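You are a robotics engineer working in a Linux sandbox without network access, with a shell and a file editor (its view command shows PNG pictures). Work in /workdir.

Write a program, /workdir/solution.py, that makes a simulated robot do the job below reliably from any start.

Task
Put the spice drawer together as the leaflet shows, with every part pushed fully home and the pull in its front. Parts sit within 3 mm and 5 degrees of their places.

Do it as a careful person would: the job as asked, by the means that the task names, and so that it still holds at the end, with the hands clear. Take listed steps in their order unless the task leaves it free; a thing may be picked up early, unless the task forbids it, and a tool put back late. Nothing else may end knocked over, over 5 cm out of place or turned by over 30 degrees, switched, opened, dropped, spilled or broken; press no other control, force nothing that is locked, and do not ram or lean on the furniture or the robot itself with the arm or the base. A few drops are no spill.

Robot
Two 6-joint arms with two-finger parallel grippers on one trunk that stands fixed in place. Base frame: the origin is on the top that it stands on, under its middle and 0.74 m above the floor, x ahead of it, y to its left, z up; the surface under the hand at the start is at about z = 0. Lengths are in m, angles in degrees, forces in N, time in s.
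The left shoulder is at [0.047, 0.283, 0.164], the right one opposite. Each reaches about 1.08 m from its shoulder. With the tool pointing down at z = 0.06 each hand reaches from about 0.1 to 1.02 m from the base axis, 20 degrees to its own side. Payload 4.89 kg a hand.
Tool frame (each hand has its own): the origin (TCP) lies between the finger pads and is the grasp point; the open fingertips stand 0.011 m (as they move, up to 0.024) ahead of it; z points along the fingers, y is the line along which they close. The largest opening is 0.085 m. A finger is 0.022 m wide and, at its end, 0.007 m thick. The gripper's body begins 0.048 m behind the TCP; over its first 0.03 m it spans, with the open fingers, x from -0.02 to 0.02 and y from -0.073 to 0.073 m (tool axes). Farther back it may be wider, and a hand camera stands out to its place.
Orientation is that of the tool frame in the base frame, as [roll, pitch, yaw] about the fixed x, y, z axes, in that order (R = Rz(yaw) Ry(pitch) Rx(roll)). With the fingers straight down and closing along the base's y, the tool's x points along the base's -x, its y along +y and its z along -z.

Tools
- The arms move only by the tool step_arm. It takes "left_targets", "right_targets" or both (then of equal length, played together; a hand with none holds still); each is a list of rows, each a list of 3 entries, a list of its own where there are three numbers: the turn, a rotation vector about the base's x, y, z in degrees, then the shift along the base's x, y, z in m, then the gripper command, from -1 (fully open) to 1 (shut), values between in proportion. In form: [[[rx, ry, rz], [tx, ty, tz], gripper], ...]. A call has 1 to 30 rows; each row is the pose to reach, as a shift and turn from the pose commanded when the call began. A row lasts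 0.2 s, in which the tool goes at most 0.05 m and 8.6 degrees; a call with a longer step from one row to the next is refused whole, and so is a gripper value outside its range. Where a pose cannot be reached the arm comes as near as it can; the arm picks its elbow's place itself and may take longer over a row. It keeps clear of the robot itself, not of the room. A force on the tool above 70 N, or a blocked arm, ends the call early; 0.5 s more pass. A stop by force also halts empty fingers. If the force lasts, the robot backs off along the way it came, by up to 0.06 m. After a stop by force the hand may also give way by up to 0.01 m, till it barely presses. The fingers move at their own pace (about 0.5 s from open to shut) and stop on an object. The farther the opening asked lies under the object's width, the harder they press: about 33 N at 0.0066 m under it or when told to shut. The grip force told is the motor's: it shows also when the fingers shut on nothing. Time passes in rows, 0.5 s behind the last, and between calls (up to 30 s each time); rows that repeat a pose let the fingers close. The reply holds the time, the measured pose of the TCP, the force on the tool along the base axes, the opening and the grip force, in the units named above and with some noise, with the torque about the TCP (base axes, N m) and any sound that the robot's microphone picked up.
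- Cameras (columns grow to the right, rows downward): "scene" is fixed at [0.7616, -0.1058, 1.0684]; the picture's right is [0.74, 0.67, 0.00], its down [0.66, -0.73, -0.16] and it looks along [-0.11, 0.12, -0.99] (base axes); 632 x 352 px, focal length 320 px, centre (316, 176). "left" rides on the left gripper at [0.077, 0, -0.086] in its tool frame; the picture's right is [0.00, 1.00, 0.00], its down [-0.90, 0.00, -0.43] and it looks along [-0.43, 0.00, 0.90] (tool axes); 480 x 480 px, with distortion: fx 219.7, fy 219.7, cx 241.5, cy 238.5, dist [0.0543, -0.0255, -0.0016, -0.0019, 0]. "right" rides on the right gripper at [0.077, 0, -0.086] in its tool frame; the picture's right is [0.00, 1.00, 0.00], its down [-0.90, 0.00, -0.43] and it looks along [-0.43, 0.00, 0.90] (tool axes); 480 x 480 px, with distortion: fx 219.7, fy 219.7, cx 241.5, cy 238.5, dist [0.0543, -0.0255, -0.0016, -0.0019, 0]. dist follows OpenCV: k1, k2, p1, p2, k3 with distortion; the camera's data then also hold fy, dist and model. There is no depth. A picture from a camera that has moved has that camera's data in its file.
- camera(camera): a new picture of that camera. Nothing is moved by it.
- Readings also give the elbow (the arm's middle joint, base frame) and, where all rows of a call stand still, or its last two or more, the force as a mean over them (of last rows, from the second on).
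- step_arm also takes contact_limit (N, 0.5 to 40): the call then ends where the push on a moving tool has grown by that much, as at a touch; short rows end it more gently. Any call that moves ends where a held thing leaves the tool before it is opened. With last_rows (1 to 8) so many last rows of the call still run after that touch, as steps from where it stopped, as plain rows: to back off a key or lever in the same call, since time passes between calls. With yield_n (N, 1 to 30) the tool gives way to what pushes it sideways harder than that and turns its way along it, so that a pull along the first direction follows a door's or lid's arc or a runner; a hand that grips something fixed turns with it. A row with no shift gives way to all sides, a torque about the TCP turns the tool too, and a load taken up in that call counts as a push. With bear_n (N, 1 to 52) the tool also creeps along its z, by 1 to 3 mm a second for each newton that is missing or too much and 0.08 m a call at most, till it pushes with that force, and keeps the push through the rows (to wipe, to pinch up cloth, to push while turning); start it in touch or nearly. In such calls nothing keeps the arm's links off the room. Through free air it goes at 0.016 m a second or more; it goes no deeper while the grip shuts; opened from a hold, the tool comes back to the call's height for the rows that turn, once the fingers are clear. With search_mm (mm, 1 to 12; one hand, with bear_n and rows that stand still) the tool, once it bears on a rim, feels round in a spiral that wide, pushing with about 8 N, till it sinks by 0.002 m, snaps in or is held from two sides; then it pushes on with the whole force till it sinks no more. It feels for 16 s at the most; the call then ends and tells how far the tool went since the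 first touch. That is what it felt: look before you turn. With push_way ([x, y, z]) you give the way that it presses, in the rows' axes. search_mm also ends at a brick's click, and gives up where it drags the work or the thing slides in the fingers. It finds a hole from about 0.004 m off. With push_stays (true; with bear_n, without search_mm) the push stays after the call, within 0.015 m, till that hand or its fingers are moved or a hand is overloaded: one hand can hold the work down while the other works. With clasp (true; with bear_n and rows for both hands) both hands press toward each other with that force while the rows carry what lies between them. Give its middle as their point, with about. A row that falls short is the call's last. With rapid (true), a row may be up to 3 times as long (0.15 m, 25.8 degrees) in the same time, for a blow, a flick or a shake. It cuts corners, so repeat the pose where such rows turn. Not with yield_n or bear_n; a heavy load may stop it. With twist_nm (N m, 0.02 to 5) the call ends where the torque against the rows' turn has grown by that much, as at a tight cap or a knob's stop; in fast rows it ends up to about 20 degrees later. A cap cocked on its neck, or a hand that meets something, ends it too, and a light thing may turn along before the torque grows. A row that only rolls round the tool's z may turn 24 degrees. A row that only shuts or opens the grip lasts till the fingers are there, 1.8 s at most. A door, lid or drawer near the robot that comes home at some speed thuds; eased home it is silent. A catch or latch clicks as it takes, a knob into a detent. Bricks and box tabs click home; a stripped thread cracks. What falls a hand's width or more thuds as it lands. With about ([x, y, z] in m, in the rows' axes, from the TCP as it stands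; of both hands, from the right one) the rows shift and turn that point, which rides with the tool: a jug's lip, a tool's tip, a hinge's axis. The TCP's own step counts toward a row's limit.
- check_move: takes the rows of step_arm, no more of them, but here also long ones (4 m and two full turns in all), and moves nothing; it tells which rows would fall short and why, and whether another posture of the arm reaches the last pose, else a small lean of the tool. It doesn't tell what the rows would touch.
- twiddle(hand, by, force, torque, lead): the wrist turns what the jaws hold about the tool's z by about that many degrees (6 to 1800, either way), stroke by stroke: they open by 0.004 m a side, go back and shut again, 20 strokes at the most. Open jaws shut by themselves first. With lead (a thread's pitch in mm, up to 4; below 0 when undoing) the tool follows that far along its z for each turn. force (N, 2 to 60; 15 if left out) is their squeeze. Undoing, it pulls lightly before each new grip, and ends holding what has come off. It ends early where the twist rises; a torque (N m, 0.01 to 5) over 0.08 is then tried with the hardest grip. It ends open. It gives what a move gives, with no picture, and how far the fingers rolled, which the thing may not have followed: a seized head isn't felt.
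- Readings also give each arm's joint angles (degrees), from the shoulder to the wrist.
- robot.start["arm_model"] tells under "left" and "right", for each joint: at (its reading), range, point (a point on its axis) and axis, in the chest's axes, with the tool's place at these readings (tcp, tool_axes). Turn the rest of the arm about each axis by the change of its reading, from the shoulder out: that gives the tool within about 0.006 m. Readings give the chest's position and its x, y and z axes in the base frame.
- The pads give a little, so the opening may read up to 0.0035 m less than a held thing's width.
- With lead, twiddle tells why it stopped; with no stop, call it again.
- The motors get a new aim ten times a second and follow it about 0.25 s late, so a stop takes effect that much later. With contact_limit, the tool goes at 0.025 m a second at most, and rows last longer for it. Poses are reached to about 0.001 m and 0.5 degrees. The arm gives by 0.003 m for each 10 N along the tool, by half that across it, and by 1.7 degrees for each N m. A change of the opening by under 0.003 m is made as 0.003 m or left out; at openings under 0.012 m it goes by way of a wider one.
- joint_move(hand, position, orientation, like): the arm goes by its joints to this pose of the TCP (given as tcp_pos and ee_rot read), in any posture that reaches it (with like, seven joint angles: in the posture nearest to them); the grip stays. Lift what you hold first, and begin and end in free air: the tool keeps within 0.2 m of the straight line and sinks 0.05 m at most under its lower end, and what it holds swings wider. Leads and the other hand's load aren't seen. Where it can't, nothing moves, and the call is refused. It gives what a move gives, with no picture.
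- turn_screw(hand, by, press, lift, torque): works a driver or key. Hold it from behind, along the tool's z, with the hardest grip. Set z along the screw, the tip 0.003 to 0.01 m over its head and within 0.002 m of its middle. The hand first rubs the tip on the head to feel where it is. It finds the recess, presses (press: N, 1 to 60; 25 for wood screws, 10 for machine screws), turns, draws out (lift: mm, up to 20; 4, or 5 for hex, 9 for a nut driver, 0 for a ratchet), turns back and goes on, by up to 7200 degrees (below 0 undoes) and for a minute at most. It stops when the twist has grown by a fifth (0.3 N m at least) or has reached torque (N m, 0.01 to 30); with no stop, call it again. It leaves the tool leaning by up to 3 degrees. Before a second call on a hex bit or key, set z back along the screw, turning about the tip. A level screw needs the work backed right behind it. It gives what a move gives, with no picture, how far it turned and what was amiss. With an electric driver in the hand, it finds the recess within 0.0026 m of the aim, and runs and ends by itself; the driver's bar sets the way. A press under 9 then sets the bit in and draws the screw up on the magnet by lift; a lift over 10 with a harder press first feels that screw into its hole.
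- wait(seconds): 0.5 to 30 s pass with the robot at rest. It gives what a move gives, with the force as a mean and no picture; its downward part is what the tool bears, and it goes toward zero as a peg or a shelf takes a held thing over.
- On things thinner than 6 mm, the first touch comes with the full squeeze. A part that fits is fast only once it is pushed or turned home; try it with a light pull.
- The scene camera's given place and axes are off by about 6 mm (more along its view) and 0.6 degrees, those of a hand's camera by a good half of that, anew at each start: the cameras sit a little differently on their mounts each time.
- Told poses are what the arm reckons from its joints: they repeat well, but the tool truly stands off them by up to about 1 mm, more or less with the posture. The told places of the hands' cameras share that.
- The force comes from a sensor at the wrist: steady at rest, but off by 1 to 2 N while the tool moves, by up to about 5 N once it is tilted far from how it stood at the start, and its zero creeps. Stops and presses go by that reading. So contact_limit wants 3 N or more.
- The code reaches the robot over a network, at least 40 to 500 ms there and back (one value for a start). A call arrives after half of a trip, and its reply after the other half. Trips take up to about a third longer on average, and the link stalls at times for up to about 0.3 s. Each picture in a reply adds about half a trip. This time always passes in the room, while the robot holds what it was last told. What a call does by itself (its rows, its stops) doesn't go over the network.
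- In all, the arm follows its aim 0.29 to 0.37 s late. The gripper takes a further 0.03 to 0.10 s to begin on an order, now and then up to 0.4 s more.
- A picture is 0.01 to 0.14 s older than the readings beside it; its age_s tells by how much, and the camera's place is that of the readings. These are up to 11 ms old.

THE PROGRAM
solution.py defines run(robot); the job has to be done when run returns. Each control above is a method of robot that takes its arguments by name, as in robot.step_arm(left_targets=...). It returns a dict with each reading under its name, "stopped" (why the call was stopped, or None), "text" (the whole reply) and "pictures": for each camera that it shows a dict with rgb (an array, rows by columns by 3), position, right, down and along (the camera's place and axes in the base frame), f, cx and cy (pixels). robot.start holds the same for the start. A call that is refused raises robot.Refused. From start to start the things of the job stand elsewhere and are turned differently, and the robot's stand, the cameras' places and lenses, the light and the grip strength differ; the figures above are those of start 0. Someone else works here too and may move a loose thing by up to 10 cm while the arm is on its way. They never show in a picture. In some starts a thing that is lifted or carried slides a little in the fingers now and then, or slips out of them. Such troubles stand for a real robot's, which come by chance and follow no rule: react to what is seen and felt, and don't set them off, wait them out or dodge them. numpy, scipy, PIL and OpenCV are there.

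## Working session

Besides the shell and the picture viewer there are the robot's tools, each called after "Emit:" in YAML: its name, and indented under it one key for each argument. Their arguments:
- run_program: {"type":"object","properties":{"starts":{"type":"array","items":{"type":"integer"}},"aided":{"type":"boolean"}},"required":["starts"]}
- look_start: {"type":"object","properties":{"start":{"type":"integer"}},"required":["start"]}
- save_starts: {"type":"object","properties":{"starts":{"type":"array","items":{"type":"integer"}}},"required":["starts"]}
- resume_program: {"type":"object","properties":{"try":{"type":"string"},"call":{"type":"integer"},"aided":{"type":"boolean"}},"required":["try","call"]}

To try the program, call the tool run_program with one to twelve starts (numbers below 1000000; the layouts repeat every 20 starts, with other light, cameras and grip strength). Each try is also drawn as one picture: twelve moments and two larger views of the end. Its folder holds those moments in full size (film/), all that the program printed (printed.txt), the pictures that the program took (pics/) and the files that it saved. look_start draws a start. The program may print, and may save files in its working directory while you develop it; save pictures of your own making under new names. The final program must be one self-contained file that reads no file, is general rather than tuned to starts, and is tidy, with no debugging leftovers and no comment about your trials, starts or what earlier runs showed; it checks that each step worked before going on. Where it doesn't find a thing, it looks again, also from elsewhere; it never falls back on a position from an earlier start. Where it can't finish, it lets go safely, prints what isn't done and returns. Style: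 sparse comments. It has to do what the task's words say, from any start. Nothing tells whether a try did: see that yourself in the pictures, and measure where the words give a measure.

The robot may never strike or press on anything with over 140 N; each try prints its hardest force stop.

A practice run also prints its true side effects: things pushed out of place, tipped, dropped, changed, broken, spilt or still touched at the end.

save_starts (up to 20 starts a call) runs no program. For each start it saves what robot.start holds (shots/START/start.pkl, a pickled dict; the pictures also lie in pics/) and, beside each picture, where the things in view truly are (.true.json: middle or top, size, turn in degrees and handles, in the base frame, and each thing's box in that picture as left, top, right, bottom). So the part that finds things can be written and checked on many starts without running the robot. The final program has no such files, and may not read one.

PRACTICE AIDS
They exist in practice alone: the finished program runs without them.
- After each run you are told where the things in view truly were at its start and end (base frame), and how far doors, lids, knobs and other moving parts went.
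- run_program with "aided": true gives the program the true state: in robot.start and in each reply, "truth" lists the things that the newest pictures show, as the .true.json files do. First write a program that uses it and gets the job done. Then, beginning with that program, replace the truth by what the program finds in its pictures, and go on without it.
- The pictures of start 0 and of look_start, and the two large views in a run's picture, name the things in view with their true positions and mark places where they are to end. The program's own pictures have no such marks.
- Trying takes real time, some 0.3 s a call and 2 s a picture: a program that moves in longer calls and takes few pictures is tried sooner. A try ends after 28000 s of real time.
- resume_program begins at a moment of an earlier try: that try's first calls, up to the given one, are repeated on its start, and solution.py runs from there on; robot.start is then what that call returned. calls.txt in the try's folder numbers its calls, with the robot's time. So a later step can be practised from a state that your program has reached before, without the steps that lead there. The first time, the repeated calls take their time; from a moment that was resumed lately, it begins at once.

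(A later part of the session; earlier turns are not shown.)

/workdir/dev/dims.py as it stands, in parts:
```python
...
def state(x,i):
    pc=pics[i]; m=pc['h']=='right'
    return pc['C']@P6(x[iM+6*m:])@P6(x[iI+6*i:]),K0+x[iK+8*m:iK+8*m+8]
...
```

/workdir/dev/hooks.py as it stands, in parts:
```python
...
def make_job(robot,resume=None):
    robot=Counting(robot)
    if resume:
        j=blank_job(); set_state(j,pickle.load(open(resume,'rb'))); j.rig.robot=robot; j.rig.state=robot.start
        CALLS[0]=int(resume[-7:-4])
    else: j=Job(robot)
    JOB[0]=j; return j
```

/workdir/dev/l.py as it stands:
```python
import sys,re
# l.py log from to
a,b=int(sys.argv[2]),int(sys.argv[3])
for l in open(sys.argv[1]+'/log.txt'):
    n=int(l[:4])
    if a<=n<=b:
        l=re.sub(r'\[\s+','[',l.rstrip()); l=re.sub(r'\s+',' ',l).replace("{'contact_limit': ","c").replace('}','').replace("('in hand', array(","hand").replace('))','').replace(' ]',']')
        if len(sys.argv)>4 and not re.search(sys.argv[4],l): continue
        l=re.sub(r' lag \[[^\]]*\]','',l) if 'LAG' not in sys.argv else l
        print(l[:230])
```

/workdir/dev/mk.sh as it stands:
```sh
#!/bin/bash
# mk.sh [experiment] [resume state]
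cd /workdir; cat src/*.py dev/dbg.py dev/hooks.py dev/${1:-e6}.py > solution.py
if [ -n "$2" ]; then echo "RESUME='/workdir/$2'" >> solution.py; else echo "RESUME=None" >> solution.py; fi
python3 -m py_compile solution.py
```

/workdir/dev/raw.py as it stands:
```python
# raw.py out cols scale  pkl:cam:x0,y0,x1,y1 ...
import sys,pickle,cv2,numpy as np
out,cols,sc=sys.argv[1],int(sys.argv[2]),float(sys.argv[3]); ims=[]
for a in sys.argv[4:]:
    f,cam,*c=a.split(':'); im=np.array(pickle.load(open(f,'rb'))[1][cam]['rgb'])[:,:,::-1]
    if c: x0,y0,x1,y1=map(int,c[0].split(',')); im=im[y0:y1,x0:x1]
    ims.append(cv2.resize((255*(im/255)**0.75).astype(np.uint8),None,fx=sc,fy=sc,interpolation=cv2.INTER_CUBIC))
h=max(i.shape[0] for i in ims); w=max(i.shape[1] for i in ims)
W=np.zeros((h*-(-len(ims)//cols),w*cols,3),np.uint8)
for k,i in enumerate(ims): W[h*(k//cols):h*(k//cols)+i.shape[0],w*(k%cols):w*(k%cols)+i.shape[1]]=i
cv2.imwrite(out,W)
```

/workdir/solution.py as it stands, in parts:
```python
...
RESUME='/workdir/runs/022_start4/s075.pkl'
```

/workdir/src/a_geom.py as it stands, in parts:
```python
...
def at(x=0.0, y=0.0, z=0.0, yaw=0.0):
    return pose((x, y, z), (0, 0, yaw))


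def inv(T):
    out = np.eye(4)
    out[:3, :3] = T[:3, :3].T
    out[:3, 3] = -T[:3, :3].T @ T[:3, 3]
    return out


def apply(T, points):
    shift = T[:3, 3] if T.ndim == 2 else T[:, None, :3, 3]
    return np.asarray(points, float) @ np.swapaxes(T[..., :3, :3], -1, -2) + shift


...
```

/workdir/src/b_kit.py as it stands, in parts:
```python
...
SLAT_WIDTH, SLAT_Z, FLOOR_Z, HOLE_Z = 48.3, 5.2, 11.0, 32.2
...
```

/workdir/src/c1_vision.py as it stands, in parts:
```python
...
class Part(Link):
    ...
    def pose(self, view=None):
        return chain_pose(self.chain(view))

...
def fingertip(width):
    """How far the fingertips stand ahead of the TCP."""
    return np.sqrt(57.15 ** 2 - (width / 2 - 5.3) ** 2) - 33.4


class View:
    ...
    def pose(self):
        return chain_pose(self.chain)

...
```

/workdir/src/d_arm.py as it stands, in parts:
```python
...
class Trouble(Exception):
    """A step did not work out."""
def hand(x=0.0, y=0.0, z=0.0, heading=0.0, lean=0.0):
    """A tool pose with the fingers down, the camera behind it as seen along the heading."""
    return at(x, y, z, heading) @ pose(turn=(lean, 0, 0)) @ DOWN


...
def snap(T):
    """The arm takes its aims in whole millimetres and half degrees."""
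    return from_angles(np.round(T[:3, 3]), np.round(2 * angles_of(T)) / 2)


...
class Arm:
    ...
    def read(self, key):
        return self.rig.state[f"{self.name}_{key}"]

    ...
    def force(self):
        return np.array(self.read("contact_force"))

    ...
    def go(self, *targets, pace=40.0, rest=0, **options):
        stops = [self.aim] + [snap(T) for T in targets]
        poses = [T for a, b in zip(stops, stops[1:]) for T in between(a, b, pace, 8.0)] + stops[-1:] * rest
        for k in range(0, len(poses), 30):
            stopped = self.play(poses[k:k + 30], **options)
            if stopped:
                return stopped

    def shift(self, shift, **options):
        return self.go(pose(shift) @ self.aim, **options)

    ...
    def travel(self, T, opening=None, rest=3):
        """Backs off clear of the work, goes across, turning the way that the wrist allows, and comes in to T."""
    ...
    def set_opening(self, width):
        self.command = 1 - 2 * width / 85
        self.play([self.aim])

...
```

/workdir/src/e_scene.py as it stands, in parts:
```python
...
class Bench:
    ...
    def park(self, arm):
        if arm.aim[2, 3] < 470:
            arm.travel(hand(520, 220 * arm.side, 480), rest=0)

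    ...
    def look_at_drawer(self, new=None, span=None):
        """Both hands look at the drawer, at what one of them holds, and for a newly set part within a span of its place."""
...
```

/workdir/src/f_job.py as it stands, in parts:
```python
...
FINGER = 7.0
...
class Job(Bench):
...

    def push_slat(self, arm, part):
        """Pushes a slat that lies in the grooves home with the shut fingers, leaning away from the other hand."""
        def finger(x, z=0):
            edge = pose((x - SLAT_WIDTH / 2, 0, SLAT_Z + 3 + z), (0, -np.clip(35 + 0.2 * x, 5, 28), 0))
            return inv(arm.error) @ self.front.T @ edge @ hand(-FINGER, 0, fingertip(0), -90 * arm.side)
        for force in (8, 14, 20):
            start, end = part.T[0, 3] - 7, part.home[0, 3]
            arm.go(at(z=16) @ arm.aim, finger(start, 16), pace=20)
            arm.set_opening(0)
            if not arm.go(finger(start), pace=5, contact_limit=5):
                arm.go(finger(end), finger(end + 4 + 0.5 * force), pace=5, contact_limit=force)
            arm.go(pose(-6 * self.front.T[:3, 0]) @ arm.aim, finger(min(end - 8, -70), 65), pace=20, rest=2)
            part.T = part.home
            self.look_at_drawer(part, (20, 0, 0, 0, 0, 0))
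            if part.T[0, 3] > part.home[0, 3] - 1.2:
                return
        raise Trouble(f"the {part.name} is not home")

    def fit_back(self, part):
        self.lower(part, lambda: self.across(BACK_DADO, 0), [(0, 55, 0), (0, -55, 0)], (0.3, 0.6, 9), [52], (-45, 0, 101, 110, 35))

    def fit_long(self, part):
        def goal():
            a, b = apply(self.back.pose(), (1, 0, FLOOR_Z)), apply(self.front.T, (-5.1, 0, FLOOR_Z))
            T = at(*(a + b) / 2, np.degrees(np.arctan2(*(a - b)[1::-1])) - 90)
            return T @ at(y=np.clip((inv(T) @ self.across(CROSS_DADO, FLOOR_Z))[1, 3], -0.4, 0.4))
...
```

Emit:
resume_program:
  try: "022_start4"
  call: 75
  aided: true

```text
start 4: the program crashed; ended at 224 s after 27 calls; force stops 0; side effects: drawer front is still touched; picture: runs/024_start4/film.png
truly, at the start (base frame, m): left drawer side middle [0.521, -0.215, 0.035], turned 90.0 degrees; right drawer side middle [0.521, 0.105, 0.035], turned 90.0 degrees; cedar bottom slat middle [0.455, -0.355, 0.021], turned 93.0 degrees; cedar bottom slat middle [0.54, -0.355, 0.021], turned 88.0 degrees; cedar bottom slat middle [0.625, -0.355, 0.021], turned 92.0 degrees; ash drawer back middle [0.44, 0.235, 0.035], turned 90.0 degrees; long cherry divider middle [0.5, 0.245, 0.027], turned 90.0 degrees; short cherry divider middle [0.56, 0.235, 0.027], turned 90.0 degrees; turned beech pull middle [0.649, 0.201, 0.022], turned 90.0 degrees; walnut drawer front middle [0.614, -0.055, 0.038], turned 90.0 degrees; spice drawer kit board middle [0.55, -0.055, 0.011], turned 90.0 degrees
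truly, at the end (base frame, m): left drawer side middle [0.527, -0.112, 0.035], turned 90.0 degrees; right drawer side middle [0.527, 0.004, 0.035], turned 89.0 degrees; cedar bottom slat middle [0.455, -0.355, 0.021], turned 93.0 degrees; cedar bottom slat middle [0.455, -0.054, 0.017], turned -90.0 degrees; cedar bottom slat middle [0.625, -0.355, 0.021], turned 92.0 degrees; ash drawer back middle [0.44, 0.235, 0.035], turned 90.0 degrees; long cherry divider middle [0.5, 0.245, 0.027], turned 90.0 degrees; turned beech pull middle [0.649, 0.201, 0.022], turned 92.0 degrees; walnut drawer front middle [0.615, -0.054, 0.038], turned 90.0 degrees; spice drawer kit board middle [0.55, -0.055, 0.011], turned 90.0 degrees; spice drawer leaflet middle [0.204, 0.025, 0.133], turned 93.0 degrees
 102   223 TROUBLE the first slat is not where it should be
Traceback (most recent call last):
  File "solution.py", line 1209, in run
    if p.parent is not j.front: j.install(p)
                                ~~~~~~~~~^^^
  File "solution.py", line 1150, in <lambda>
    old=getattr(cls,name); setattr(cls,name,lambda self,*a,**k:f(old,self,*a,**k))
                                                               ~^^^^^^^^^^^^^^^^^
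  File "solution.py", line 1185, in _
    save(j,'s%03d'%CALLS[0]); log('INSTALL',part.name); old(j,part)
                                                        ~~~^^^^^^^^
  File "solution.py", line 1103, in install
    fitting.get(part.shape, self.fit_side)(part)
    ~~~~~~~~~~~~~~~~~~~~~~~~~~~~~~~~~~~~~~^^^^^^
  File "solution.py", line 1059, in fit_slat
    return self.push_slat(arm, part)
           ~~~~~~~~~~~~~~^^^^^^^^^^^
  File "solution.py", line 1077, in push_slat
    self.look_at_drawer(part, (20, 0, 0, 0, 0, 0))
    ~~~~~~~~~~~~~~~~~~~^^^^^^^^^^^^^^^^^^^^^^^^^^^
  File "solution.py", line 900, in look_at_drawer
    raise Trouble(f"the {part.name} is not where it should be")
<run_path>.Trouble: the first slat is not where it should be
```

```bash
cd /workdir && python3 dev/l.py runs/024_start4 91 107 . LAG | cut -c1-170
```

```text
 91 206 r 4 at [406.5 -53.6 33.2] lag [-0.5 0.4 0.2] F [0.5 -0.1 0.3] M [0. 0.06 -0.01] w 47.9 part [-173.17 -0.03 0.25 -0.22 0.02 -3.7]
 92 210 r 19 c9 at [441.7 -53.3 33.1] lag [-0.3 -0.3 0.1] F [-0.7 -0.9 1.3] M [0.13 -0.11 0.01] w 47.9 part [-138.01 0.29 0.2 -0.02 0.01 -0.4]
 94 210 look 4 front 0.86/162 | right side 0.74/154 | left side 0.81/335 | first slat 0.91/105
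 94 210 front [63.44 0.67 9.24 0.03 -0.01 -0.09]
 94 210 right side [0.28 -0.11 0. 0.1 0.02 -0.45]
 94 210 left side [0.07 -0.27 0. -0.12 0.01 0.48]
 94 210 first slat hand[-0.87, -0.27, 0.12, -0.1 , 0.22, 0.13]
 95 214 r 1 at [441.7 -53.3 33.1] lag [-0.3 -0.3 0.1] F [-0.7 -0.5 1.2] M [0.07 -0.1 0.01] w 57.6
 96 215 r 4 at [402. -51.4 56.4] lag [0. 0.6 0.4] F [0.3 0.2 0.9] M [-0.02 0.06 0.] w 57.6
 97 217 r 1 at [401.7 -52.2 56.2] lag [-0.3 -0.2 0.2] F [0.8 -1. 1.2] M [0.15 0.14 0.01] w 0.0
 98 219 r 4 c5 at [401.6 -52.2 39.9] lag [-0.4 -0.2 -0.1] F [1.6 -0.2 0.8] M [0.01 0.25 0.02] w 0.0
 99 220 r 30 c8 at [418. -51.9 39.6] lag [-0.13 0.1 0.31] F [0.2 -0.4 1.5] M [0.05 0.08 0.] w 0.0 stopped in row 6 (right hand): the force on the tool changed by as much 
 100 223 r 9 at [503.1 -51.8 100.9] lag [0.1 0.2 -0.1] F [-0.6 0.8 2.] M [-0.13 0.06 -0.02] w 0.0
 102 223 look 5 front 0.88/372 | right side 0.77/227 | left side 0.84/452 | first slat 0.35/125
 102 223 front [65.22 0.37 9.3 0.01 -0.1 -0.02]
 102 223 right side [-0.21 0.06 0.03 0.04 0.07 -0.62]
 102 223 left side [0.18 0.02 0.04 -0.18 0.07 0.23]
 102 223 first slat [-7. 0. -0.08 -0.06 0.03 0.17]
 102 223 TROUBLE the first slat is not where it should be
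```

```bash
cd /workdir && cat > dev/e9.py <<'EOF'
def run(robot):
    j=make_job(robot,RESUME)
    for a in j.arms:
        j.park(a.other)
        for lean,w in ((0,0),(28,0),(0,48)):
            T=j.board.T@at(-20,110*a.side,9)@pose(turn=(0,-lean,0))@hand(0,0,fingertip(w),-90*a.side)
            h=7*np.sin(np.radians(lean)); a.travel(at(z=h+4)@T,w); out=[]
            f0=a.force[2]
            for z in np.arange(2,-7,-1.0):
                a.go(at(z=h+z)@T,rest=2); out.append('%.1f:%.1f'%((a.pose[2,3]-T[2,3]-h),a.force[2]-f0))
                if a.force[2]-f0>5: break
            print(a.name,lean,w,'%.1f'%a.width,*out)
EOF
dev/mk.sh e9 runs/022_start4/s075.pkl
```

```text
(no output)
```

Emit:
resume_program:
  try: "022_start4"
  call: 75
  aided: true

```text
start 4: the program ran to its end; ended at 257 s after 45 calls; force stops 0; side effects: drawer kit is still touched; picture: runs/025_start4/film.png
truly, at the start (base frame, m): left drawer side middle [0.521, -0.215, 0.035], turned 90.0 degrees; right drawer side middle [0.521, 0.105, 0.035], turned 90.0 degrees; cedar bottom slat middle [0.455, -0.355, 0.021], turned 93.0 degrees; cedar bottom slat middle [0.54, -0.355, 0.021], turned 88.0 degrees; cedar bottom slat middle [0.625, -0.355, 0.021], turned 92.0 degrees; ash drawer back middle [0.44, 0.235, 0.035], turned 90.0 degrees; long cherry divider middle [0.5, 0.245, 0.027], turned 90.0 degrees; short cherry divider middle [0.56, 0.235, 0.027], turned 90.0 degrees; turned beech pull middle [0.649, 0.201, 0.022], turned 90.0 degrees; walnut drawer front middle [0.614, -0.055, 0.038], turned 90.0 degrees; spice drawer kit board middle [0.55, -0.055, 0.011], turned 90.0 degrees
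truly, at the end (base frame, m): left drawer side middle [0.525, -0.112, 0.035], turned 90.0 degrees; right drawer side middle [0.525, 0.003, 0.035], turned 90.0 degrees; cedar bottom slat middle [0.455, -0.355, 0.021], turned 93.0 degrees; cedar bottom slat middle [0.54, -0.355, 0.021], turned 88.0 degrees; cedar bottom slat middle [0.625, -0.355, 0.021], turned 92.0 degrees; ash drawer back middle [0.44, 0.235, 0.035], turned 90.0 degrees; long cherry divider middle [0.5, 0.245, 0.027], turned 90.0 degrees; short cherry divider middle [0.56, 0.235, 0.027], turned 90.0 degrees; turned beech pull middle [0.649, 0.201, 0.022], turned 94.0 degrees; spice drawer kit board middle [0.55, -0.055, 0.011], turned 90.0 degrees; walnut drawer front middle [0.613, -0.054, 0.038], turned 90.0 degrees; spice drawer leaflet middle [0.204, 0.025, 0.133], turned 93.0 degrees
left 0 0 0.0 1.9:0.2 0.6:0.1 0.6:2.7 0.5:5.2
left 28 0 0.0 2.1:0.1 1.1:0.4 0.3:1.2 -0.6:1.8 -0.6:3.4 -0.6:5.8
left 0 48 47.9 1.1:-0.5 0.9:2.1 0.9:2.2 0.9:5.2
right 0 0 0.0 1.7:0.3 0.7:0.1 -0.3:0.1 -0.3:2.1 -0.3:4.8 -0.3:7.2
right 28 0 0.0 1.7:-1.0 0.7:-0.4 -0.3:0.1 -1.2:-0.4 -1.2:-0.5 -1.5:2.5 -1.6:4.7 -1.6:7.3
right 0 48 48.5 1.7:0.1 0.5:0.1 0.1:1.2 0.1:2.9 0.1:5.3
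```

```bash
cd /workdir && python3 - <<'EOF'
p='src/f_job.py'; s=open(p).read()
s=s.replace('''            edge = pose((x - SLAT_WIDTH / 2, 0, SLAT_Z + 3 + z), (0, -np.clip(35 + 0.2 * x, 5, 28), 0))
''','''            lean = np.clip(35 + 0.2 * x, 5, 28)
            edge = pose((x - SLAT_WIDTH / 2, 0, 2.5 + 0.2 * lean + z), (0, -lean, 0))
''').replace("finger(start, 16), pace=20","finger(start, 20), pace=20").replace("finger(min(end - 8, -70), 65)","finger(min(end - 8, -70), 68)")
open(p,'w').write(s)
EOF
dev/mk.sh e6 runs/022_start4/s075.pkl
```

```text
(no output)
```

Emit:
resume_program:
  try: "022_start4"
  call: 75
  aided: true

```text
start 4: the program crashed; ended at 224 s after 27 calls; force stops 0; side effects: drawer front is still touched; picture: runs/026_start4/film.png
truly, at the start (base frame, m): left drawer side middle [0.521, -0.215, 0.035], turned 90.0 degrees; right drawer side middle [0.521, 0.105, 0.035], turned 90.0 degrees; cedar bottom slat middle [0.455, -0.355, 0.021], turned 93.0 degrees; cedar bottom slat middle [0.54, -0.355, 0.021], turned 88.0 degrees; cedar bottom slat middle [0.625, -0.355, 0.021], turned 92.0 degrees; ash drawer back middle [0.44, 0.235, 0.035], turned 90.0 degrees; long cherry divider middle [0.5, 0.245, 0.027], turned 90.0 degrees; short cherry divider middle [0.56, 0.235, 0.027], turned 90.0 degrees; turned beech pull middle [0.649, 0.201, 0.022], turned 90.0 degrees; walnut drawer front middle [0.614, -0.055, 0.038], turned 90.0 degrees; spice drawer kit board middle [0.55, -0.055, 0.011], turned 90.0 degrees
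truly, at the end (base frame, m): left drawer side middle [0.526, -0.112, 0.035], turned 90.0 degrees; right drawer side middle [0.526, 0.003, 0.035], turned 90.0 degrees; cedar bottom slat middle [0.455, -0.355, 0.021], turned 93.0 degrees; cedar bottom slat middle [0.456, -0.054, 0.017], turned -90.0 degrees; cedar bottom slat middle [0.625, -0.355, 0.021], turned 92.0 degrees; ash drawer back middle [0.44, 0.235, 0.035], turned 90.0 degrees; long cherry divider middle [0.5, 0.245, 0.027], turned 90.0 degrees; turned beech pull middle [0.649, 0.201, 0.022], turned 92.0 degrees; walnut drawer front middle [0.614, -0.054, 0.038], turned 90.0 degrees; spice drawer kit board middle [0.55, -0.055, 0.011], turned 90.0 degrees; spice drawer leaflet middle [0.204, 0.025, 0.133], turned 93.0 degrees
 102   223 TROUBLE the first slat is not where it should be
Traceback (most recent call last):
  File "solution.py", line 1210, in run
    if p.parent is not j.front: j.install(p)
                                ~~~~~~~~~^^^
  File "solution.py", line 1151, in <lambda>
    old=getattr(cls,name); setattr(cls,name,lambda self,*a,**k:f(old,self,*a,**k))
                                                               ~^^^^^^^^^^^^^^^^^
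  File "solution.py", line 1186, in _
    save(j,'s%03d'%CALLS[0]); log('INSTALL',part.name); old(j,part)
                                                        ~~~^^^^^^^^
  File "solution.py", line 1104, in install
    fitting.get(part.shape, self.fit_side)(part)
    ~~~~~~~~~~~~~~~~~~~~~~~~~~~~~~~~~~~~~~^^^^^^
  File "solution.py", line 1059, in fit_slat
    return self.push_slat(arm, part)
           ~~~~~~~~~~~~~~^^^^^^^^^^^
  File "solution.py", line 1078, in push_slat
    self.look_at_drawer(part, (20, 0, 0, 0, 0, 0))
    ~~~~~~~~~~~~~~~~~~~^^^^^^^^^^^^^^^^^^^^^^^^^^^
  File "solution.py", line 900, in look_at_drawer
    raise Trouble(f"the {part.name} is not where it should be")
<run_path>.Trouble: the first slat is not where it should be
```

```bash
cd /workdir && python3 dev/l.py runs/026_start4 92 100 . LAG | cut -c1-170; grep -a "^  99" runs/026_start4/log.txt | cut -c100-500; python3 dev/raw.py v/m.png 2 2.2 runs/026_start4/v004.pkl:right:100,60,380,340 runs/026_start4/v005.pkl:right:200,60,480,340
```

```text
 92 210 r 19 c9 at [440.9 -52.7 32.9] lag [-0.1 0.3 -0.1] F [-0.2 -0.3 1.5] M [0.03 -0.06 0.02] w 47.9 part [-138.49 0.89 0.21 -0.1 -0.01 -0.23]
 94 210 look 4 front 0.87/160 | right side 0.74/155 | left side 0.78/327 | first slat 0.90/105
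 94 210 front [63.29 0.55 9.25 0.04 -0.01 0.01]
 94 210 right side [0.3 -0.11 -0. 0.12 0.03 -0.38]
 94 210 left side [0.09 -0.32 0.01 -0.11 -0.01 0.4]
 94 210 first slat hand[-0.87, -0.27, -0.06, -0.06, 0.34, 0.14]
 95 214 r 1 at [440.8 -52.7 32.8] lag [-0.2 0.3 -0.2] F [-0.6 -0.6 1.6] M [0.08 -0.09 0.01] w 57.6
 96 215 r 4 at [400.5 -52. 55.7] lag [-0.5 0. 0.7] F [0.4 -0.3 0.9] M [0.04 0.08 0.] w 57.6
 97 217 r 1 at [400.6 -52. 55.6] lag [-0.4 0. 0.6] F [0.5 -0.3 0.8] M [0.05 0.09 0.] w 0.0
 98 219 r 4 c5 at [400.6 -52.1 35.1] lag [-0.4 -0.1 0.1] F [1.7 0.3 1.2] M [-0.05 0.25 0.01] w 0.0
 99 220 r 30 c8 at [416.8 -52.4 35.3] lag [-0.05 -0.4 0.42] F [0.4 -0.8 1.5] M [0.11 0.08 0.01] w 0.0 stopped in row 5 (right hand): the force on the tool changed by as m
 100 223 r 9 at [503.8 -52. 102.7] lag [-0.2 0. -0.3] F [-0.8 1. 1.9] M [-0.16 0.04 -0.03] w 0.0
  1.5] M [0.11 0.08 0.01] w 0.0  stopped in row 5 (right hand): the force on the tool changed by as much as was asked; the commanded pose now lies on the row's line, as far along as t
```

View /workdir/v/m.png

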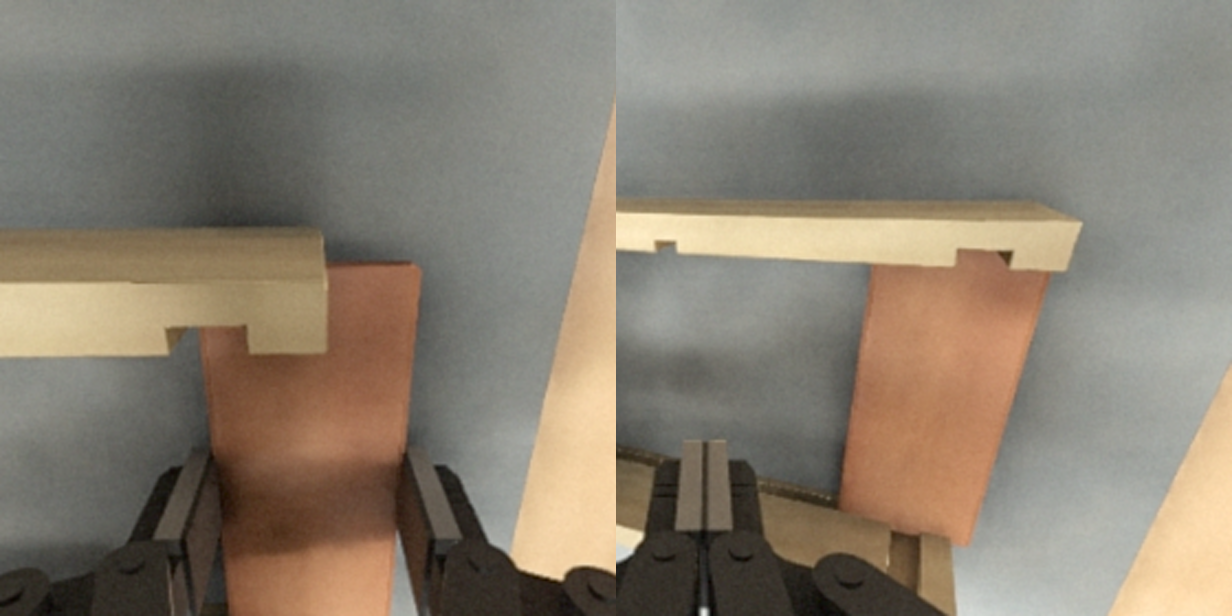

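```bash
cd /workdir && cat > dev/e9.py <<'EOF'
def run(robot):
    j=make_job(robot,RESUME)
    a=j.arms[1]; a.aim=snap(a.pose); a.command=1; a.held=None; j.arms[0].aim=j.arms[0].pose
    for k in range(22):
        a.shift((2 if k<14 else 6,0,0),rest=1)
        t=[t for t in j.rig.state.get('truth',[]) if 'slat' in t['name'] and abs(t['centre'][1]+.055)<.02]
        print(a.pose[:3,3],a.force,a.torque,j.arms[0].force[0])
        if a.force[0]<-10: break
EOF
dev/mk.sh e9 runs/022_start4/s075.pkl
```

```text
(no output)
```

Emit:
resume_program:
  try: "026_start4"
  call: 98
  aided: true

```text
start 4: the program ran to its end; ended at 248 s after 22 calls; force stops 0; side effects: drawer slat is still touched; drawer front is still touched; picture: runs/027_start4/film.png
truly, at the start (base frame, m): left drawer side middle [0.521, -0.215, 0.035], turned 90.0 degrees; right drawer side middle [0.521, 0.105, 0.035], turned 90.0 degrees; cedar bottom slat middle [0.455, -0.355, 0.021], turned 93.0 degrees; cedar bottom slat middle [0.54, -0.355, 0.021], turned 88.0 degrees; cedar bottom slat middle [0.625, -0.355, 0.021], turned 92.0 degrees; ash drawer back middle [0.44, 0.235, 0.035], turned 90.0 degrees; long cherry divider middle [0.5, 0.245, 0.027], turned 90.0 degrees; short cherry divider middle [0.56, 0.235, 0.027], turned 90.0 degrees; turned beech pull middle [0.649, 0.201, 0.022], turned 90.0 degrees; walnut drawer front middle [0.614, -0.055, 0.038], turned 90.0 degrees; spice drawer kit board middle [0.55, -0.055, 0.011], turned 90.0 degrees
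truly, at the end (base frame, m): left drawer side middle [0.526, -0.112, 0.035], turned 90.0 degrees; right drawer side middle [0.526, 0.003, 0.035], turned 90.0 degrees; cedar bottom slat middle [0.455, -0.355, 0.021], turned 93.0 degrees; cedar bottom slat middle [0.51, -0.054, 0.017], turned -90.0 degrees; cedar bottom slat middle [0.625, -0.355, 0.021], turned 92.0 degrees; ash drawer back middle [0.44, 0.235, 0.035], turned 90.0 degrees; long cherry divider middle [0.5, 0.245, 0.027], turned 90.0 degrees; turned beech pull middle [0.65, 0.201, 0.022], turned 94.0 degrees; walnut drawer front middle [0.614, -0.054, 0.038], turned 90.0 degrees; spice drawer kit board middle [0.55, -0.055, 0.011], turned 90.0 degrees; spice drawer leaflet middle [0.204, 0.025, 0.133], turned 93.0 degrees
[402.9 -51.7  35.1] [ 0.6 -0.1  1.9] [0.01 0.11 0.01] 1.1
[404.8 -52.3  35. ] [-0.2 -0.5  0.5] [0.06 0.   0.01] 0.8
[407.  -52.   35.1] [-0.1 -0.2  1. ] [0.   0.01 0.  ] 1.1
[409.1 -51.6  35.2] [-0.2  0.   1.6] [0.   0.01 0.01] 0.8
[410.9 -52.3  35.4] [-1.   0.2  1.5] [-0.04 -0.09  0.  ] 1.2
[413.3 -51.9  35.4] [-0.7  0.   1. ] [ 0.02 -0.07  0.01] 1.3
[415.2 -52.4  35.5] [-0.7  0.3  1.9] [-0.07 -0.04  0.  ] 1.1
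[416.  -51.8  35.6] [-1.8 -0.8  4. ] [-0.01 -0.05  0.  ] 1.3
[418.9 -51.8  35.6] [-1.2  0.8  5. ] [0.01 0.   0.01] 1.1
[420.5 -51.7  35.7] [-2.6 -0.9  4.3] [ 0.07 -0.12  0.  ] 1.1
[422.2 -52.3  35.6] [-1.7 -0.2  4.7] [ 0.1  -0.01  0.03] 1.2
[424.7 -52.1  35.7] [-1.9  0.2  4.6] [ 0.05 -0.05 -0.01] 1.3
[426.9 -51.6  35.7] [-1.7 -0.7  5.2] [ 0.05 -0.02  0.01] 1.1
[428.8 -51.9  35.9] [-1.8 -0.1  4.6] [ 0.09 -0.06  0.02] 1.3
[434.6 -52.1  36.1] [-1.9  0.7  4.5] [ 0.   -0.09  0.  ] 1.0
[441.3 -51.8  36.2] [-1.1 -0.3  4.5] [0.05 0.09 0.01] 1.7
[446.7 -52.4  36.1] [-2.   0.9  5.2] [-0.1  -0.05 -0.01] 1.8
[452.2 -52.   36.2] [-2.   0.3  5.8] [-0.03 -0.01 -0.01] 1.7
[458.9 -52.1  36.4] [-2.5  0.6  4.4] [-0.11 -0.14 -0.01] 1.9
[464.5 -51.7  36.1] [-2.1 -0.9  5.4] [ 0.08 -0.05  0.01] 1.7
[470.7 -51.7  36.3] [-1.4 -1.4  6.1] [0.14 0.06 0.01] 1.5
[477.3 -51.8  36.4] [-1.3 -1.   5.2] [0.08 0.03 0.01] 1.7
```

```bash
cd /workdir && python3 - <<'EOF'
p='src/f_job.py'; s=open(p).read()
a=s.index('    def push_slat('); b=s.index('    def fit_back(')
s=s[:a]+'''    def push_slat(self, arm, part):
        """Pushes a slat that lies in the grooves home, in strokes, for the fingertips stick to its edge and bear down on it."""
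        def finger(x, goal, z=0):
            lean = np.clip(35 + 0.2 * goal, 5, 28)
            edge = pose((x - SLAT_WIDTH / 2, 0, 3.5 + 0.16 * lean + z), (0, -lean, 0))
            return inv(arm.error) @ self.front.T @ edge @ hand(-FINGER, 0, fingertip(0), -90 * arm.side)
        end = part.home[0, 3]
        for force in (10, 12, 16, 20):
            x = part.T[0, 3]
            arm.go(at(z=16) @ arm.aim, finger(x - 7, x, 20), pace=20)
            arm.set_opening(0)
            for goal in [*np.arange(x + 18, end - 10, 35), end + 4 + 0.5 * force]:
                if arm.go(finger(x - 6, goal), finger(goal, goal), pace=5, contact_limit=force):
                    break
                x = goal
            tip = apply(inv(self.front.T) @ arm.error @ arm.pose, (0, 0, fingertip(0)))
            part.T = at(min(tip[0] + FINGER + SLAT_WIDTH / 2 + 4, end), 0, SLAT_Z)
            x = min(part.T[0, 3] - 8, -70)
            arm.go(pose(-6 * self.front.T[:3, 0]) @ arm.aim, finger(x, x, 68), pace=20, rest=2)
            self.look_at_drawer(part, (15, 0, 0, 0, 0, 0))
            if part.T[0, 3] > end - 1.2:
                return
        raise Trouble(f"the {part.name} is not home")

'''+s[b:]
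open(p,'w').write(s)
EOF
dev/mk.sh e6 runs/022_start4/s075.pkl
```

```text
(no output)
```

Emit:
resume_program:
  try: "022_start4"
  call: 75
  aided: true

```text
start 4: the program crashed; ended at 609 s after 225 calls; force stops 0; side effects: drawer knob is still touched; drawer back is still touched; picture: runs/028_start4/film.png
truly, at the start (base frame, m): left drawer side middle [0.521, -0.215, 0.035], turned 90.0 degrees; right drawer side middle [0.521, 0.105, 0.035], turned 90.0 degrees; cedar bottom slat middle [0.455, -0.355, 0.021], turned 93.0 degrees; cedar bottom slat middle [0.54, -0.355, 0.021], turned 88.0 degrees; cedar bottom slat middle [0.625, -0.355, 0.021], turned 92.0 degrees; ash drawer back middle [0.44, 0.235, 0.035], turned 90.0 degrees; long cherry divider middle [0.5, 0.245, 0.027], turned 90.0 degrees; short cherry divider middle [0.56, 0.235, 0.027], turned 90.0 degrees; turned beech pull middle [0.649, 0.201, 0.022], turned 90.0 degrees; walnut drawer front middle [0.614, -0.055, 0.038], turned 90.0 degrees; spice drawer kit board middle [0.55, -0.055, 0.011], turned 90.0 degrees
truly, at the end (base frame, m): left drawer side middle [0.532, -0.112, 0.035], turned 91.0 degrees; right drawer side middle [0.533, 0.004, 0.035], turned 89.0 degrees; cedar bottom slat middle [0.539, -0.054, 0.017], turned -91.0 degrees; cedar bottom slat middle [0.587, -0.054, 0.017], turned -91.0 degrees; cedar bottom slat middle [0.491, -0.054, 0.017], turned -91.0 degrees; ash drawer back middle [0.462, -0.054, 0.035], turned 89.0 degrees; long cherry divider middle [0.539, -0.054, 0.038], turned -180.0 degrees; short cherry divider middle [0.539, -0.054, 0.038], turned 89.0 degrees; turned beech pull middle [0.637, -0.054, 0.041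], turned 89.0 degrees; walnut drawer front middle [0.621, -0.054, 0.038], turned 89.0 degrees; spice drawer kit board middle [0.55, -0.055, 0.011], turned 90.0 degrees; spice drawer leaflet middle [0.204, 0.025, 0.133], turned 93.0 degrees
 300   608 TROUBLE the pull is not where it should be
Traceback (most recent call last):
  File "solution.py", line 1215, in run
    if p.parent is not j.front: j.install(p)
                                ~~~~~~~~~^^^
  File "solution.py", line 1156, in <lambda>
    old=getattr(cls,name); setattr(cls,name,lambda self,*a,**k:f(old,self,*a,**k))
                                                               ~^^^^^^^^^^^^^^^^^
  File "solution.py", line 1191, in _
    save(j,'s%03d'%CALLS[0]); log('INSTALL',part.name); old(j,part)
                                                        ~~~^^^^^^^^
  File "solution.py", line 1109, in install
    fitting.get(part.shape, self.fit_side)(part)
    ~~~~~~~~~~~~~~~~~~~~~~~~~~~~~~~~~~~~~~^^^^^^
  File "solution.py", line 1209, in fit_pull
    j.look_at_drawer()
    ~~~~~~~~~~~~~~~~^^
  File "solution.py", line 900, in look_at_drawer
    raise Trouble(f"the {part.name} is not where it should be")
<run_path>.Trouble: the pull is not where it should be
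```

```bash
cd /workdir && python3 dev/l.py runs/028_start4 95 280 'look|stopped|INSTALL|TROUBLE' | cut -c1-150 | sed 's/right side/R/; s/left side/L/; s/ slat//g; s/ divider//g; s/stopped in row/STOP/'; python3 dev/l.py runs/028_start4 281 300 | grep -v -E "side \[|slat \[|divider \[" | cut -c1-150
```

```text
 98 219 r 10 c10 at [417.4 -49.4 36.3] F [0.8 -0.1 1.4] M [0.02 0.12 0.01] w 0.0 STOP 10 (right hand): the force on the tool changed by as m
 101 222 look 5 front 0.90/280 | R 0.92/334 | L 0.85/394 | first 0.87/124
 107 239 r 13 c12 at [545.7 -51.8 33.6] F [-3.1 0.1 3.6] M [0.01 0.27 0.06] w 0.0 STOP 13 (right hand): the force on the tool changed by as 
 110 242 look 6 front 0.82/365 | R 0.82/244 | L 0.91/456 | first 0.78/120
 110 242 INSTALL second
 117 260 look 7 second 0.88/137
 125 278 look 8 front 0.82/52 | R 0.84/160 | L 0.80/443 | first 0.76/54 | second 0.84/239
 129 287 look 9 front 0.90/156 | R 0.84/120 | L 0.83/301 | first 0.65/59 | second 0.86/108
 133 295 look 10 front 0.87/157 | R 0.82/132 | L 0.78/325 | first 0.97/76 | second 0.91/102
 137 304 r 10 c10 at [421.5 -52. 36.1] F [1. 0.3 1.] M [-0.04 0.16 0.01] w 0.0 STOP 10 (right hand): the force on the tool changed by as muc
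 140 306 look 11 front 0.87/226 | R 0.91/333 | L 0.86/385 | first 0.93/137 | second 0.83/119
 145 320 r 11 c12 at [504.2 -51.9 35.6] F [-2.9 -0.2 3.] M [0.02 0.26 0.03] w 0.0 STOP 11 (right hand): the force on the tool changed by as 
 148 322 look 12 front 0.83/373 | R 0.82/255 | L 0.83/397 | first 0.99/43 | second 0.98/82
 148 322 INSTALL third
 155 339 look 13 third 0.91/137
 163 358 look 14 front 0.71/39 | R 0.85/143 | L 0.79/398 | first 0.98/23 | second 0.95/67 | third 0.90/239
 167 366 look 15 front 0.91/154 | R 0.93/109 | L 0.75/250 | first 0.87/43 | second 0.83/90 | third 0.88/108
 171 375 look 16 front 0.90/156 | R 0.82/133 | L 0.74/268 | first 0.78/42 | second 0.89/106 | third 0.83/106
 179 389 look 17 front 0.82/315 | R 0.84/285 | L 0.85/334 | first 0.92/42 | second 0.87/49 | third 0.83/44
 179 389 INSTALL back
 183 400 look 18 back 0.99/178
 191 415 look 19 front 0.91/359 | R 0.88/564 | L 0.87/431 | first 0.99/37 | second 0.72/88 | third 0.99/36 | back 0.79
 199 429 look 20 front 0.92/342 | R 0.88/551 | L 0.90/443 | first 0.99/73 | second 0.77/88 | third 0.51/33 | back 0.92
 199 429 INSTALL long
 202 438 look 21 long 0.95/161
 210 453 look 22 front 0.86/229 | R 0.72/362 | L 0.85/503 | first 0.93/50 | second 0.75/77 | third 0.86/40 | back 0.87
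 220 471 look 23 front 0.83/329 | R 0.78/479 | L 0.89/498 | first 0.65/24 | second 0.87/56 | third 0.63/20 | back 0.77
 220 471 INSTALL short
 223 480 look 24 short 0.95/155
 231 495 look 25 front 0.88/413 | R 0.93/439 | L 0.93/153 | first 0.92/31 | second 0.82/2 | third 0.90/24 | back 0.88/
 235 505 l 5 c5 at [541.1 -34. 69.8] F [0.9 -0.1 0.5] M [0.05 0.19 -0.01] w 6.0 part [-0.38 -0.3 17.53 -0.26 0.42 0.12] STOP 3 (left hand): 
 238 507 look 26 front 0.90/401 | R 0.94/385 | L 0.98/150 | first 0.88/21 | second 0.00/0 | third 0.96/13 | back 0.89/
 240 512 l 5 c5 at [540.9 -34. 69.7] F [1.2 -0.1 0.2] M [0.01 0.17 -0.02] w 6.0 part [-0.62 -0.14 17.36 -0.25 -0.13 -0.13] STOP 3 (left hand
 243 513 look 27 front 0.87/424 | R 0.89/405 | L 0.98/159 | first 0.79/21 | second 0.00/0 | third 0.89/13 | back 0.88/
 245 518 l 5 c5 at [541. -33.9 69.8] F [1.1 0.3 0.9] M [0. 0.21 -0.01] w 6.0 part [-0.27 0.24 17.03 0.37 -0.32 -0.15] STOP 3 (left hand): th
 248 520 look 28 front 0.88/416 | R 0.91/401 | L 0.96/151 | first 0.98/23 | second 0.00/0 | third 0.90/14 | back 0.88/
 250 525 l 5 c5 at [541.1 -34. 69.4] F [0.8 -0.1 0.8] M [0.05 0.17 -0.03] w 6.0 part [-0.07 -0.6 17.3 -0.79 -0.77 -0.16] STOP 3 (left hand):
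 253 526 look 29 front 0.90/436 | R 0.88/408 | L 0.98/173 | first 0.77/23 | second 0.00/0 | third 0.96/13 | back 0.88/
 255 531 l 5 c5 at [541. -34.1 69.8] F [0.8 0.3 0.1] M [-0.02 0.11 -0.01] w 6.0 part [-0.49 -0.52 17.67 0.22 0.11 -0.14] STOP 3 (left hand):
 258 533 look 30 front 0.89/433 | R 0.92/403 | L 0.98/169 | first 0.93/21 | second 0.00/0 | third 0.96/13 | back 0.87/
 260 538 l 5 c5 at [541.9 -34. 69.6] F [1.2 0.2 0.8] M [-0.03 0.18 -0.01] w 6.0 part [0.39 -0.57 17.65 -0.32 -0.1 -0.17] STOP 3 (left hand):
 263 539 look 31 front 0.90/397 | R 0.90/399 | L 0.82/168 | first 0.74/21 | second 0.00/0 | third 0.89/13 | back 0.89/
 271 551 look 32 front 0.90/427 | R 0.90/437 | L 0.94/209 | first 0.93/35 | second 0.00/0 | third 0.91/27 | back 0.89/
 271 551 INSTALL pull
 278 566 look 33 pull 0.73/58
 281 572 l 1 at [658.4 201.2 41.1] F [1.5 0.3 0.5] M [-0.01 0.26 0.] w 25.7
 282 573 l 2 at [658.9 200.8 57.3] F [1.5 -0.1 0.1] M [0.04 0.23 -0.04] w 25.7 part [10.55 254.36 -2.8 0.01 -0.15 5.64]
 283 577 l 13 at [684.9 -54. 60.3] F [1. 0.1 -0.2] M [-0.01 0.17 0.] w 25.7 part [36.68 0.37 0.03 -0.28 0.06 -0.21]
 284 581 r 17 at [748.8 -128.5 94.3] F [2.7 -1.3 0.4] M [0.11 0.25 0.3] w 0.0
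 286 581 look 34 front 0.86/368 | right side 0.94/61 | left side 0.90/51 | first slat 0.95/45 | second slat 0.00/0 | third slat 0.00/0 | back 0.00/0 |
 286 581 front [72.94 1.34 9.25 0. 0.03 -0.04]
 286 581 back [-0.04 -0.51 0. 0. 0. -0.04]
 286 581 pull hand[-1.59, 0.64, -0.25, 0.11, 0.18, -0.16]
 287 588 r 19 at [431. -54.3 41.1] F [-0.1 -1. 1.7] M [0.13 0.08 0.08] w 0.0
 288 590 r 6 at [440.7 -53. 40.8] F [-0.4 -0.3 2.2] M [0. 0.08 0.05] w 0.0
 290 590 look 35 front 0.84/240 | right side 0.96/129 | left side 0.89/298 | first slat 0.92/45 | second slat 0.00/0 | third slat 0.00/0 | back 0.90/6
 290 590 front [73.33 1.22 9.29 -0. -0.07 -0.06]
 290 590 back [0.43 -0.59 0.02 0.01 0.02 -0.08]
 290 590 pull hand[-1.63, 0.64, -0.15, 0.12, 0.21, -0.12]
 290 590 SAVED s290
 291 595 l 15 at [661.9 -55. 59.8] F [2.3 0.1 0.4] M [0.03 0.36 -0.02] w 25.7 part [14.04 -0.13 -0.47 0.2 0.58 -0.44]
 292 597 l 5 at [658.8 -55. 59.5] F [1.3 -0.5 0.3] M [0.11 0.22 -0.01] w 25.7 part [10.91 -0.13 -0.75 0.2 0.68 -0.44]
 293 599 l 4 at [656.7 -55.4 59.9] F [1.4 0.2 -0.1] M [0.09 0.23 -0.02] w 25.7 part [8.81 -0.51 -0.35 0.2 0.68 -0.54]
 294 601 l 4 at [655. -54.9 60.2] F [1.7 -1.1 -0.1] M [0.1 0.25 -0.01] w 25.7 part [7.11 -0.03 -0.06 0.2 0.68 -0.44]
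 295 603 l 5 at [652.1 -54.7 60.1] F [2.3 -0.2 -0.4] M [0.04 0.33 -0.02] w 25.7 part [4.24 0.17 -0.17 0.2 0.58 -0.44]
 296 605 l 5 at [649.1 -54.8 60.] F [1.9 0.2 0.5] M [-0.02 0.32 -0.03] w 25.7 part [1.21 0.07 -0.26 0.2 0.68 -0.44]
 297 606 l 4 at [647. -54.9 60.] F [1.8 0. -0.2] M [0.02 0.27 -0.03] w 25.7 part [-0.89 -0.03 -0.26 0.2 0.68 -0.44]
 298 608 l 4 at [645.6 -55. 60.] F [5.8 -0.1 -0.1] M [0.05 0.19 0.01] w 25.7 part [-2.23 -0.13 -0.29 0.2 0.48 -0.44]
 300 608 look 36 front 0.80/258 | right side 0.78/227 | left side 0.82/373 | first slat 0.63/73 | second slat 0.98/22 | third slat 0.00/0 | back 0.86/
 300 608 front [70.61 1.21 9.24 0.03 -0.07 -0.61]
 300 608 back [0.91 -1.72 0.02 0.08 0.04 -0.11]
 300 608 pull hand[-1.5 , 0.24, 0. , 0.12, 0.24, -0.12]
 300 608 TROUBLE the pull is not where it should be
```

```bash
cd /workdir && python3 -c "
import cv2
im=cv2.imread('runs/028_start4/film.png'); print(im.shape); cv2.imwrite('v/m.png',im[600:])"; ls runs/028_start4/*.pkl | grep /s
```

```text
(1000, 1280, 3)
runs/028_start4/s075.pkl
runs/028_start4/s110.pkl
runs/028_start4/s148.pkl
runs/028_start4/s179.pkl
runs/028_start4/s199.pkl
runs/028_start4/s220.pkl
runs/028_start4/s271.pkl
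runs/028_start4/s290.pkl
```

```bash
cd /workdir && python3 dev/l.py runs/028_start4 218 271 . | grep -v -E "slat \[|look|back \[" | cut -c1-150 | sed -E 's/right side/R/; s/left side/L/; s/ divider//g; s/stopped in row.*/STOP/; s/ w [0-9.]+//' | awk '{ $2=""; print }' | grep -v -E "^(22[1-9]|23[0]) " | paste -sd'\n' | head -90
```

```text
218  l 5 at [540.7 -54. 112.2] F [0.5 -0.2 -0.9] M [0.06 0.08 -0.01]
220  front [72.95 1.71 9.24 0.03 0.08 0.14]
220  R [-0.66 -0.03 -0.04 0.08 0.02 -0.57]
220  L [-0.84 0.04 -0.02 0.01 -0.05 0.19]
220  long [-0.24 0.55 0.06 -0.12 -0.16 -0.05]
220  SAVED s220
220  INSTALL short
231  front [73.21 1.32 9.22 -0.03 0.09 -0.01]
231  R [-0.5 -0.14 0.01 0.01 -0. -0.49]
231  L [-0.67 0.14 -0.01 0.05 -0.03 0.41]
231  long [-0.57 0.58 0.09 -0.04 0.06 0.22]
231  short hand[1.7 , 0.16, 0. , 0.11, 0.24, -0.11]
232  l 7 at [540.8 -34.3 95.2] F [0.8 0.4 -0.2] M [-0.03 0.14 0.] part [-0.82 -0.49 42.85 -0.06 0.52 0.12]
233  l 5 c5 at [540.8 -34.1 90.3] F [0.8 0.5 0.5] M [-0.02 0.13 0.01] part [-0.8 -0.34 37.99 -0.16 0.52 0.12]
234  l 8 at [540.9 -34. 71.8] F [0.8 0.2 -0.5] M [-0.03 0.16 0.] part [-0.64 -0.3 19.53 -0.26 0.52 0.11]
235  l 5 c5 at [541.1 -34. 69.8] F [0.9 -0.1 0.5] M [0.05 0.19 -0.01] part [-0.38 -0.3 17.53 -0.26 0.42 0.12] STOP
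236  l 3 at [541.1 -34. 74.7] F [1.1 -0.4 -0.6] M [0.06 0.21 -0.02] part [-0.45 -0.3 22.43 -0.26 0.52 0.11]
238  front [73.13 1.25 9.27 -0. 0.08 0.08]
238  R [-0.29 -0.07 0.03 -0.04 0.07 -0.63]
238  L [-0.67 0.03 -0.01 0.05 -0.03 0.56]
238  long [-0.3 0.3 0.11 -0.09 -0.04 0.1]
238  short hand[1.35, -0. , -0.16, -0.07, 0.39, -0.02]
239  l 4 at [541. -34. 71.4] F [1. -0.4 -0.5] M [0.05 0.16 0.01] part [-0.52 -0.14 19.06 -0.25 -0.13 -0.13]
240  l 5 c5 at [540.9 -34. 69.7] F [1.2 -0.1 0.2] M [0.01 0.17 -0.02] part [-0.62 -0.14 17.36 -0.25 -0.13 -0.13] STOP
241  l 3 at [540.8 -33.8 74.9] F [0.5 0.3 0.] M [-0.06 0.09 -0.02] part [-0.73 0.06 22.56 -0.25 -0.13 -0.13]
243  front [73.04 1.22 9.26 -0.01 0.11 0.1]
243  R [-0.15 -0.08 0.02 0. 0.06 -0.64]
243  L [-0.54 0.07 -0.01 0.06 -0.03 0.68]
243  long [-0.4 0.06 0.11 -0.09 0.05 0.15]
243  short hand[1.43, -0.01, -0.16, -0.08, 0.53, 0.]
244  l 4 at [541.1 -34.2 72.7] F [1.3 0.3 0.1] M [-0.05 0.19 -0.03] part [-0.18 -0.06 19.93 0.37 -0.32 -0.15]
245  l 5 c5 at [541. -33.9 69.8] F [1.1 0.3 0.9] M [0. 0.21 -0.01] part [-0.27 0.24 17.03 0.37 -0.32 -0.15] STOP
246  l 3 at [541.1 -33.9 75.8] F [1.2 0.5 -0.4] M [-0.05 0.19 -0.04] part [-0.18 0.24 23.03 0.37 -0.32 -0.15]
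248  front [73.11 1.28 9.19 0.01 0.09 0.09]
248  R [-0.21 -0.02 0.01 -0.06 0.06 -0.61]
248  L [-0.52 0.07 -0.01 0.03 -0.02 0.68]
248  long [-0.08 0. 0.05 -0.07 -0.17 0.09]
248  short hand[1.28, 0.02, -0.14, -0.08, 0.51, 0.01]
249  l 4 at [541. -33.8 72.] F [1.5 0.1 0.] M [0.02 0.26 -0.01] part [-0.18 -0.39 19.9 -0.79 -0.77 -0.16]
250  l 5 c5 at [541.1 -34. 69.4] F [0.8 -0.1 0.8] M [0.05 0.17 -0.03] part [-0.07 -0.6 17.3 -0.79 -0.77 -0.16] STOP
251  l 3 at [540.8 -33.8 75.3] F [1.4 -0.3 -0.4] M [0.05 0.23 -0.02] part [-0.38 -0.39 23.2 -0.79 -0.77 -0.16]
253  front [73.07 1.28 9.21 -0.01 0.11 0.08]
253  R [0.07 -0.09 -0. -0.08 0.08 -0.63]
253  L [-0.35 0.04 -0.04 0.05 -0.07 0.72]
253  long [-0.49 -0.07 0.13 -0.11 0.1 0.16]
253  short hand[0.77, 0.03, -0.55, -0.06, 0.56, 0.01]
254  l 4 at [541.1 -33.9 72.3] F [1.5 0. 0.1] M [0.01 0.22 -0.01] part [-0.4 -0.32 20.17 0.22 0.11 -0.14]
255  l 5 c5 at [541. -34.1 69.8] F [0.8 0.3 0.1] M [-0.02 0.11 -0.01] part [-0.49 -0.52 17.67 0.22 0.11 -0.14] STOP
256  l 3 at [541.2 -34. 74.8] F [0.8 0. 0.1] M [0.02 0.15 -0.03] part [-0.3 -0.42 22.67 0.22 0.11 -0.14]
258  front [73. 1.21 9.26 -0.01 0.09 0.1]
258  R [0.01 -0.04 0.02 -0.01 0.07 -0.64]
258  L [-0.44 0.05 -0.01 0.07 -0.03 0.73]
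258  long [-0.4 -0.04 0.09 -0.09 0.11 0.14]
258  short hand[0.85, 0. , -0.59, -0.05, 0.61, 0.02]
259  l 4 at [542.1 -34.1 71.7] F [1.2 0.5 0.1] M [-0.06 0.22 -0.01] part [0.58 -0.67 19.75 -0.32 -0.1 -0.17]
260  l 5 c5 at [541.9 -34. 69.6] F [1.2 0.2 0.8] M [-0.03 0.18 -0.01] part [0.39 -0.57 17.65 -0.32 -0.1 -0.17] STOP
261  l 3 at [541.9 -34.2 74.8] F [0.9 -0.1 -0.1] M [0.04 0.14 -0.04] part [0.38 -0.77 22.85 -0.32 -0.1 -0.17]
263  front [73.53 1.29 9.21 0.03 0.07 -0.06]
263  R [0.25 -0.01 0.02 -0.08 0.08 -0.46]
263  L [0.14 -0.09 -0. 0.04 -0.02 0.93]
263  long [-0.45 -0.34 0.12 -0.09 -0.05 0.25]
263  short hand[0.84, 0.03, -0.6 , -0.04, 0.66, 0.05]
264  l 4 at [541.1 -32.9 72.1] F [0.5 -0.4 -0.1] M [0.07 0.09 -0.04] part [-0.42 0.05 20.4 -1.03 -0.52 -0.05]
265  l 5 c5 at [541. -32.7 66.7] F [1.1 -0.2 0.5] M [0.04 0.15 -0.03] part [-0.51 0.24 15. -1.03 -0.52 -0.05]
266  l 5 c10 at [541.1 -32.9 53.9] F [1.3 -0.3 0.2] M [0.04 0.19 -0.01] part [-0.4 0.02 2.2 -1.03 -0.52 -0.05]
267  l 3 at [541.2 -33. 52.6] F [1.3 0. 3.2] M [0.12 0.26 0.] part [-0.29 0.02 0.82 -0.83 -0.52 -0.05]
268  l 1 at [541.2 -33. 51.6] F [1.6 0. 0.4] M [0.01 0.26 0.]
269  l 5 at [541.2 -32.9 111.5] F [1.1 0.2 -0.1] M [-0.02 0.17 -0.04]
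271  front [73.37 1.11 9.24 -0.02 0.08 -0.04]
271  R [-0.34 -0.07 0.01 0.05 0.02 -0.5]
271  L [-0.31 0.04 -0.01 0.08 -0.03 0.92]
271  long [-0.6 -0.16 0.11 -0.11 0.14 0.24]
271  short [-0.14 -0.43 0.12 -0.07 -0.01 0.03]
271  SAVED s271
271  INSTALL pull
```

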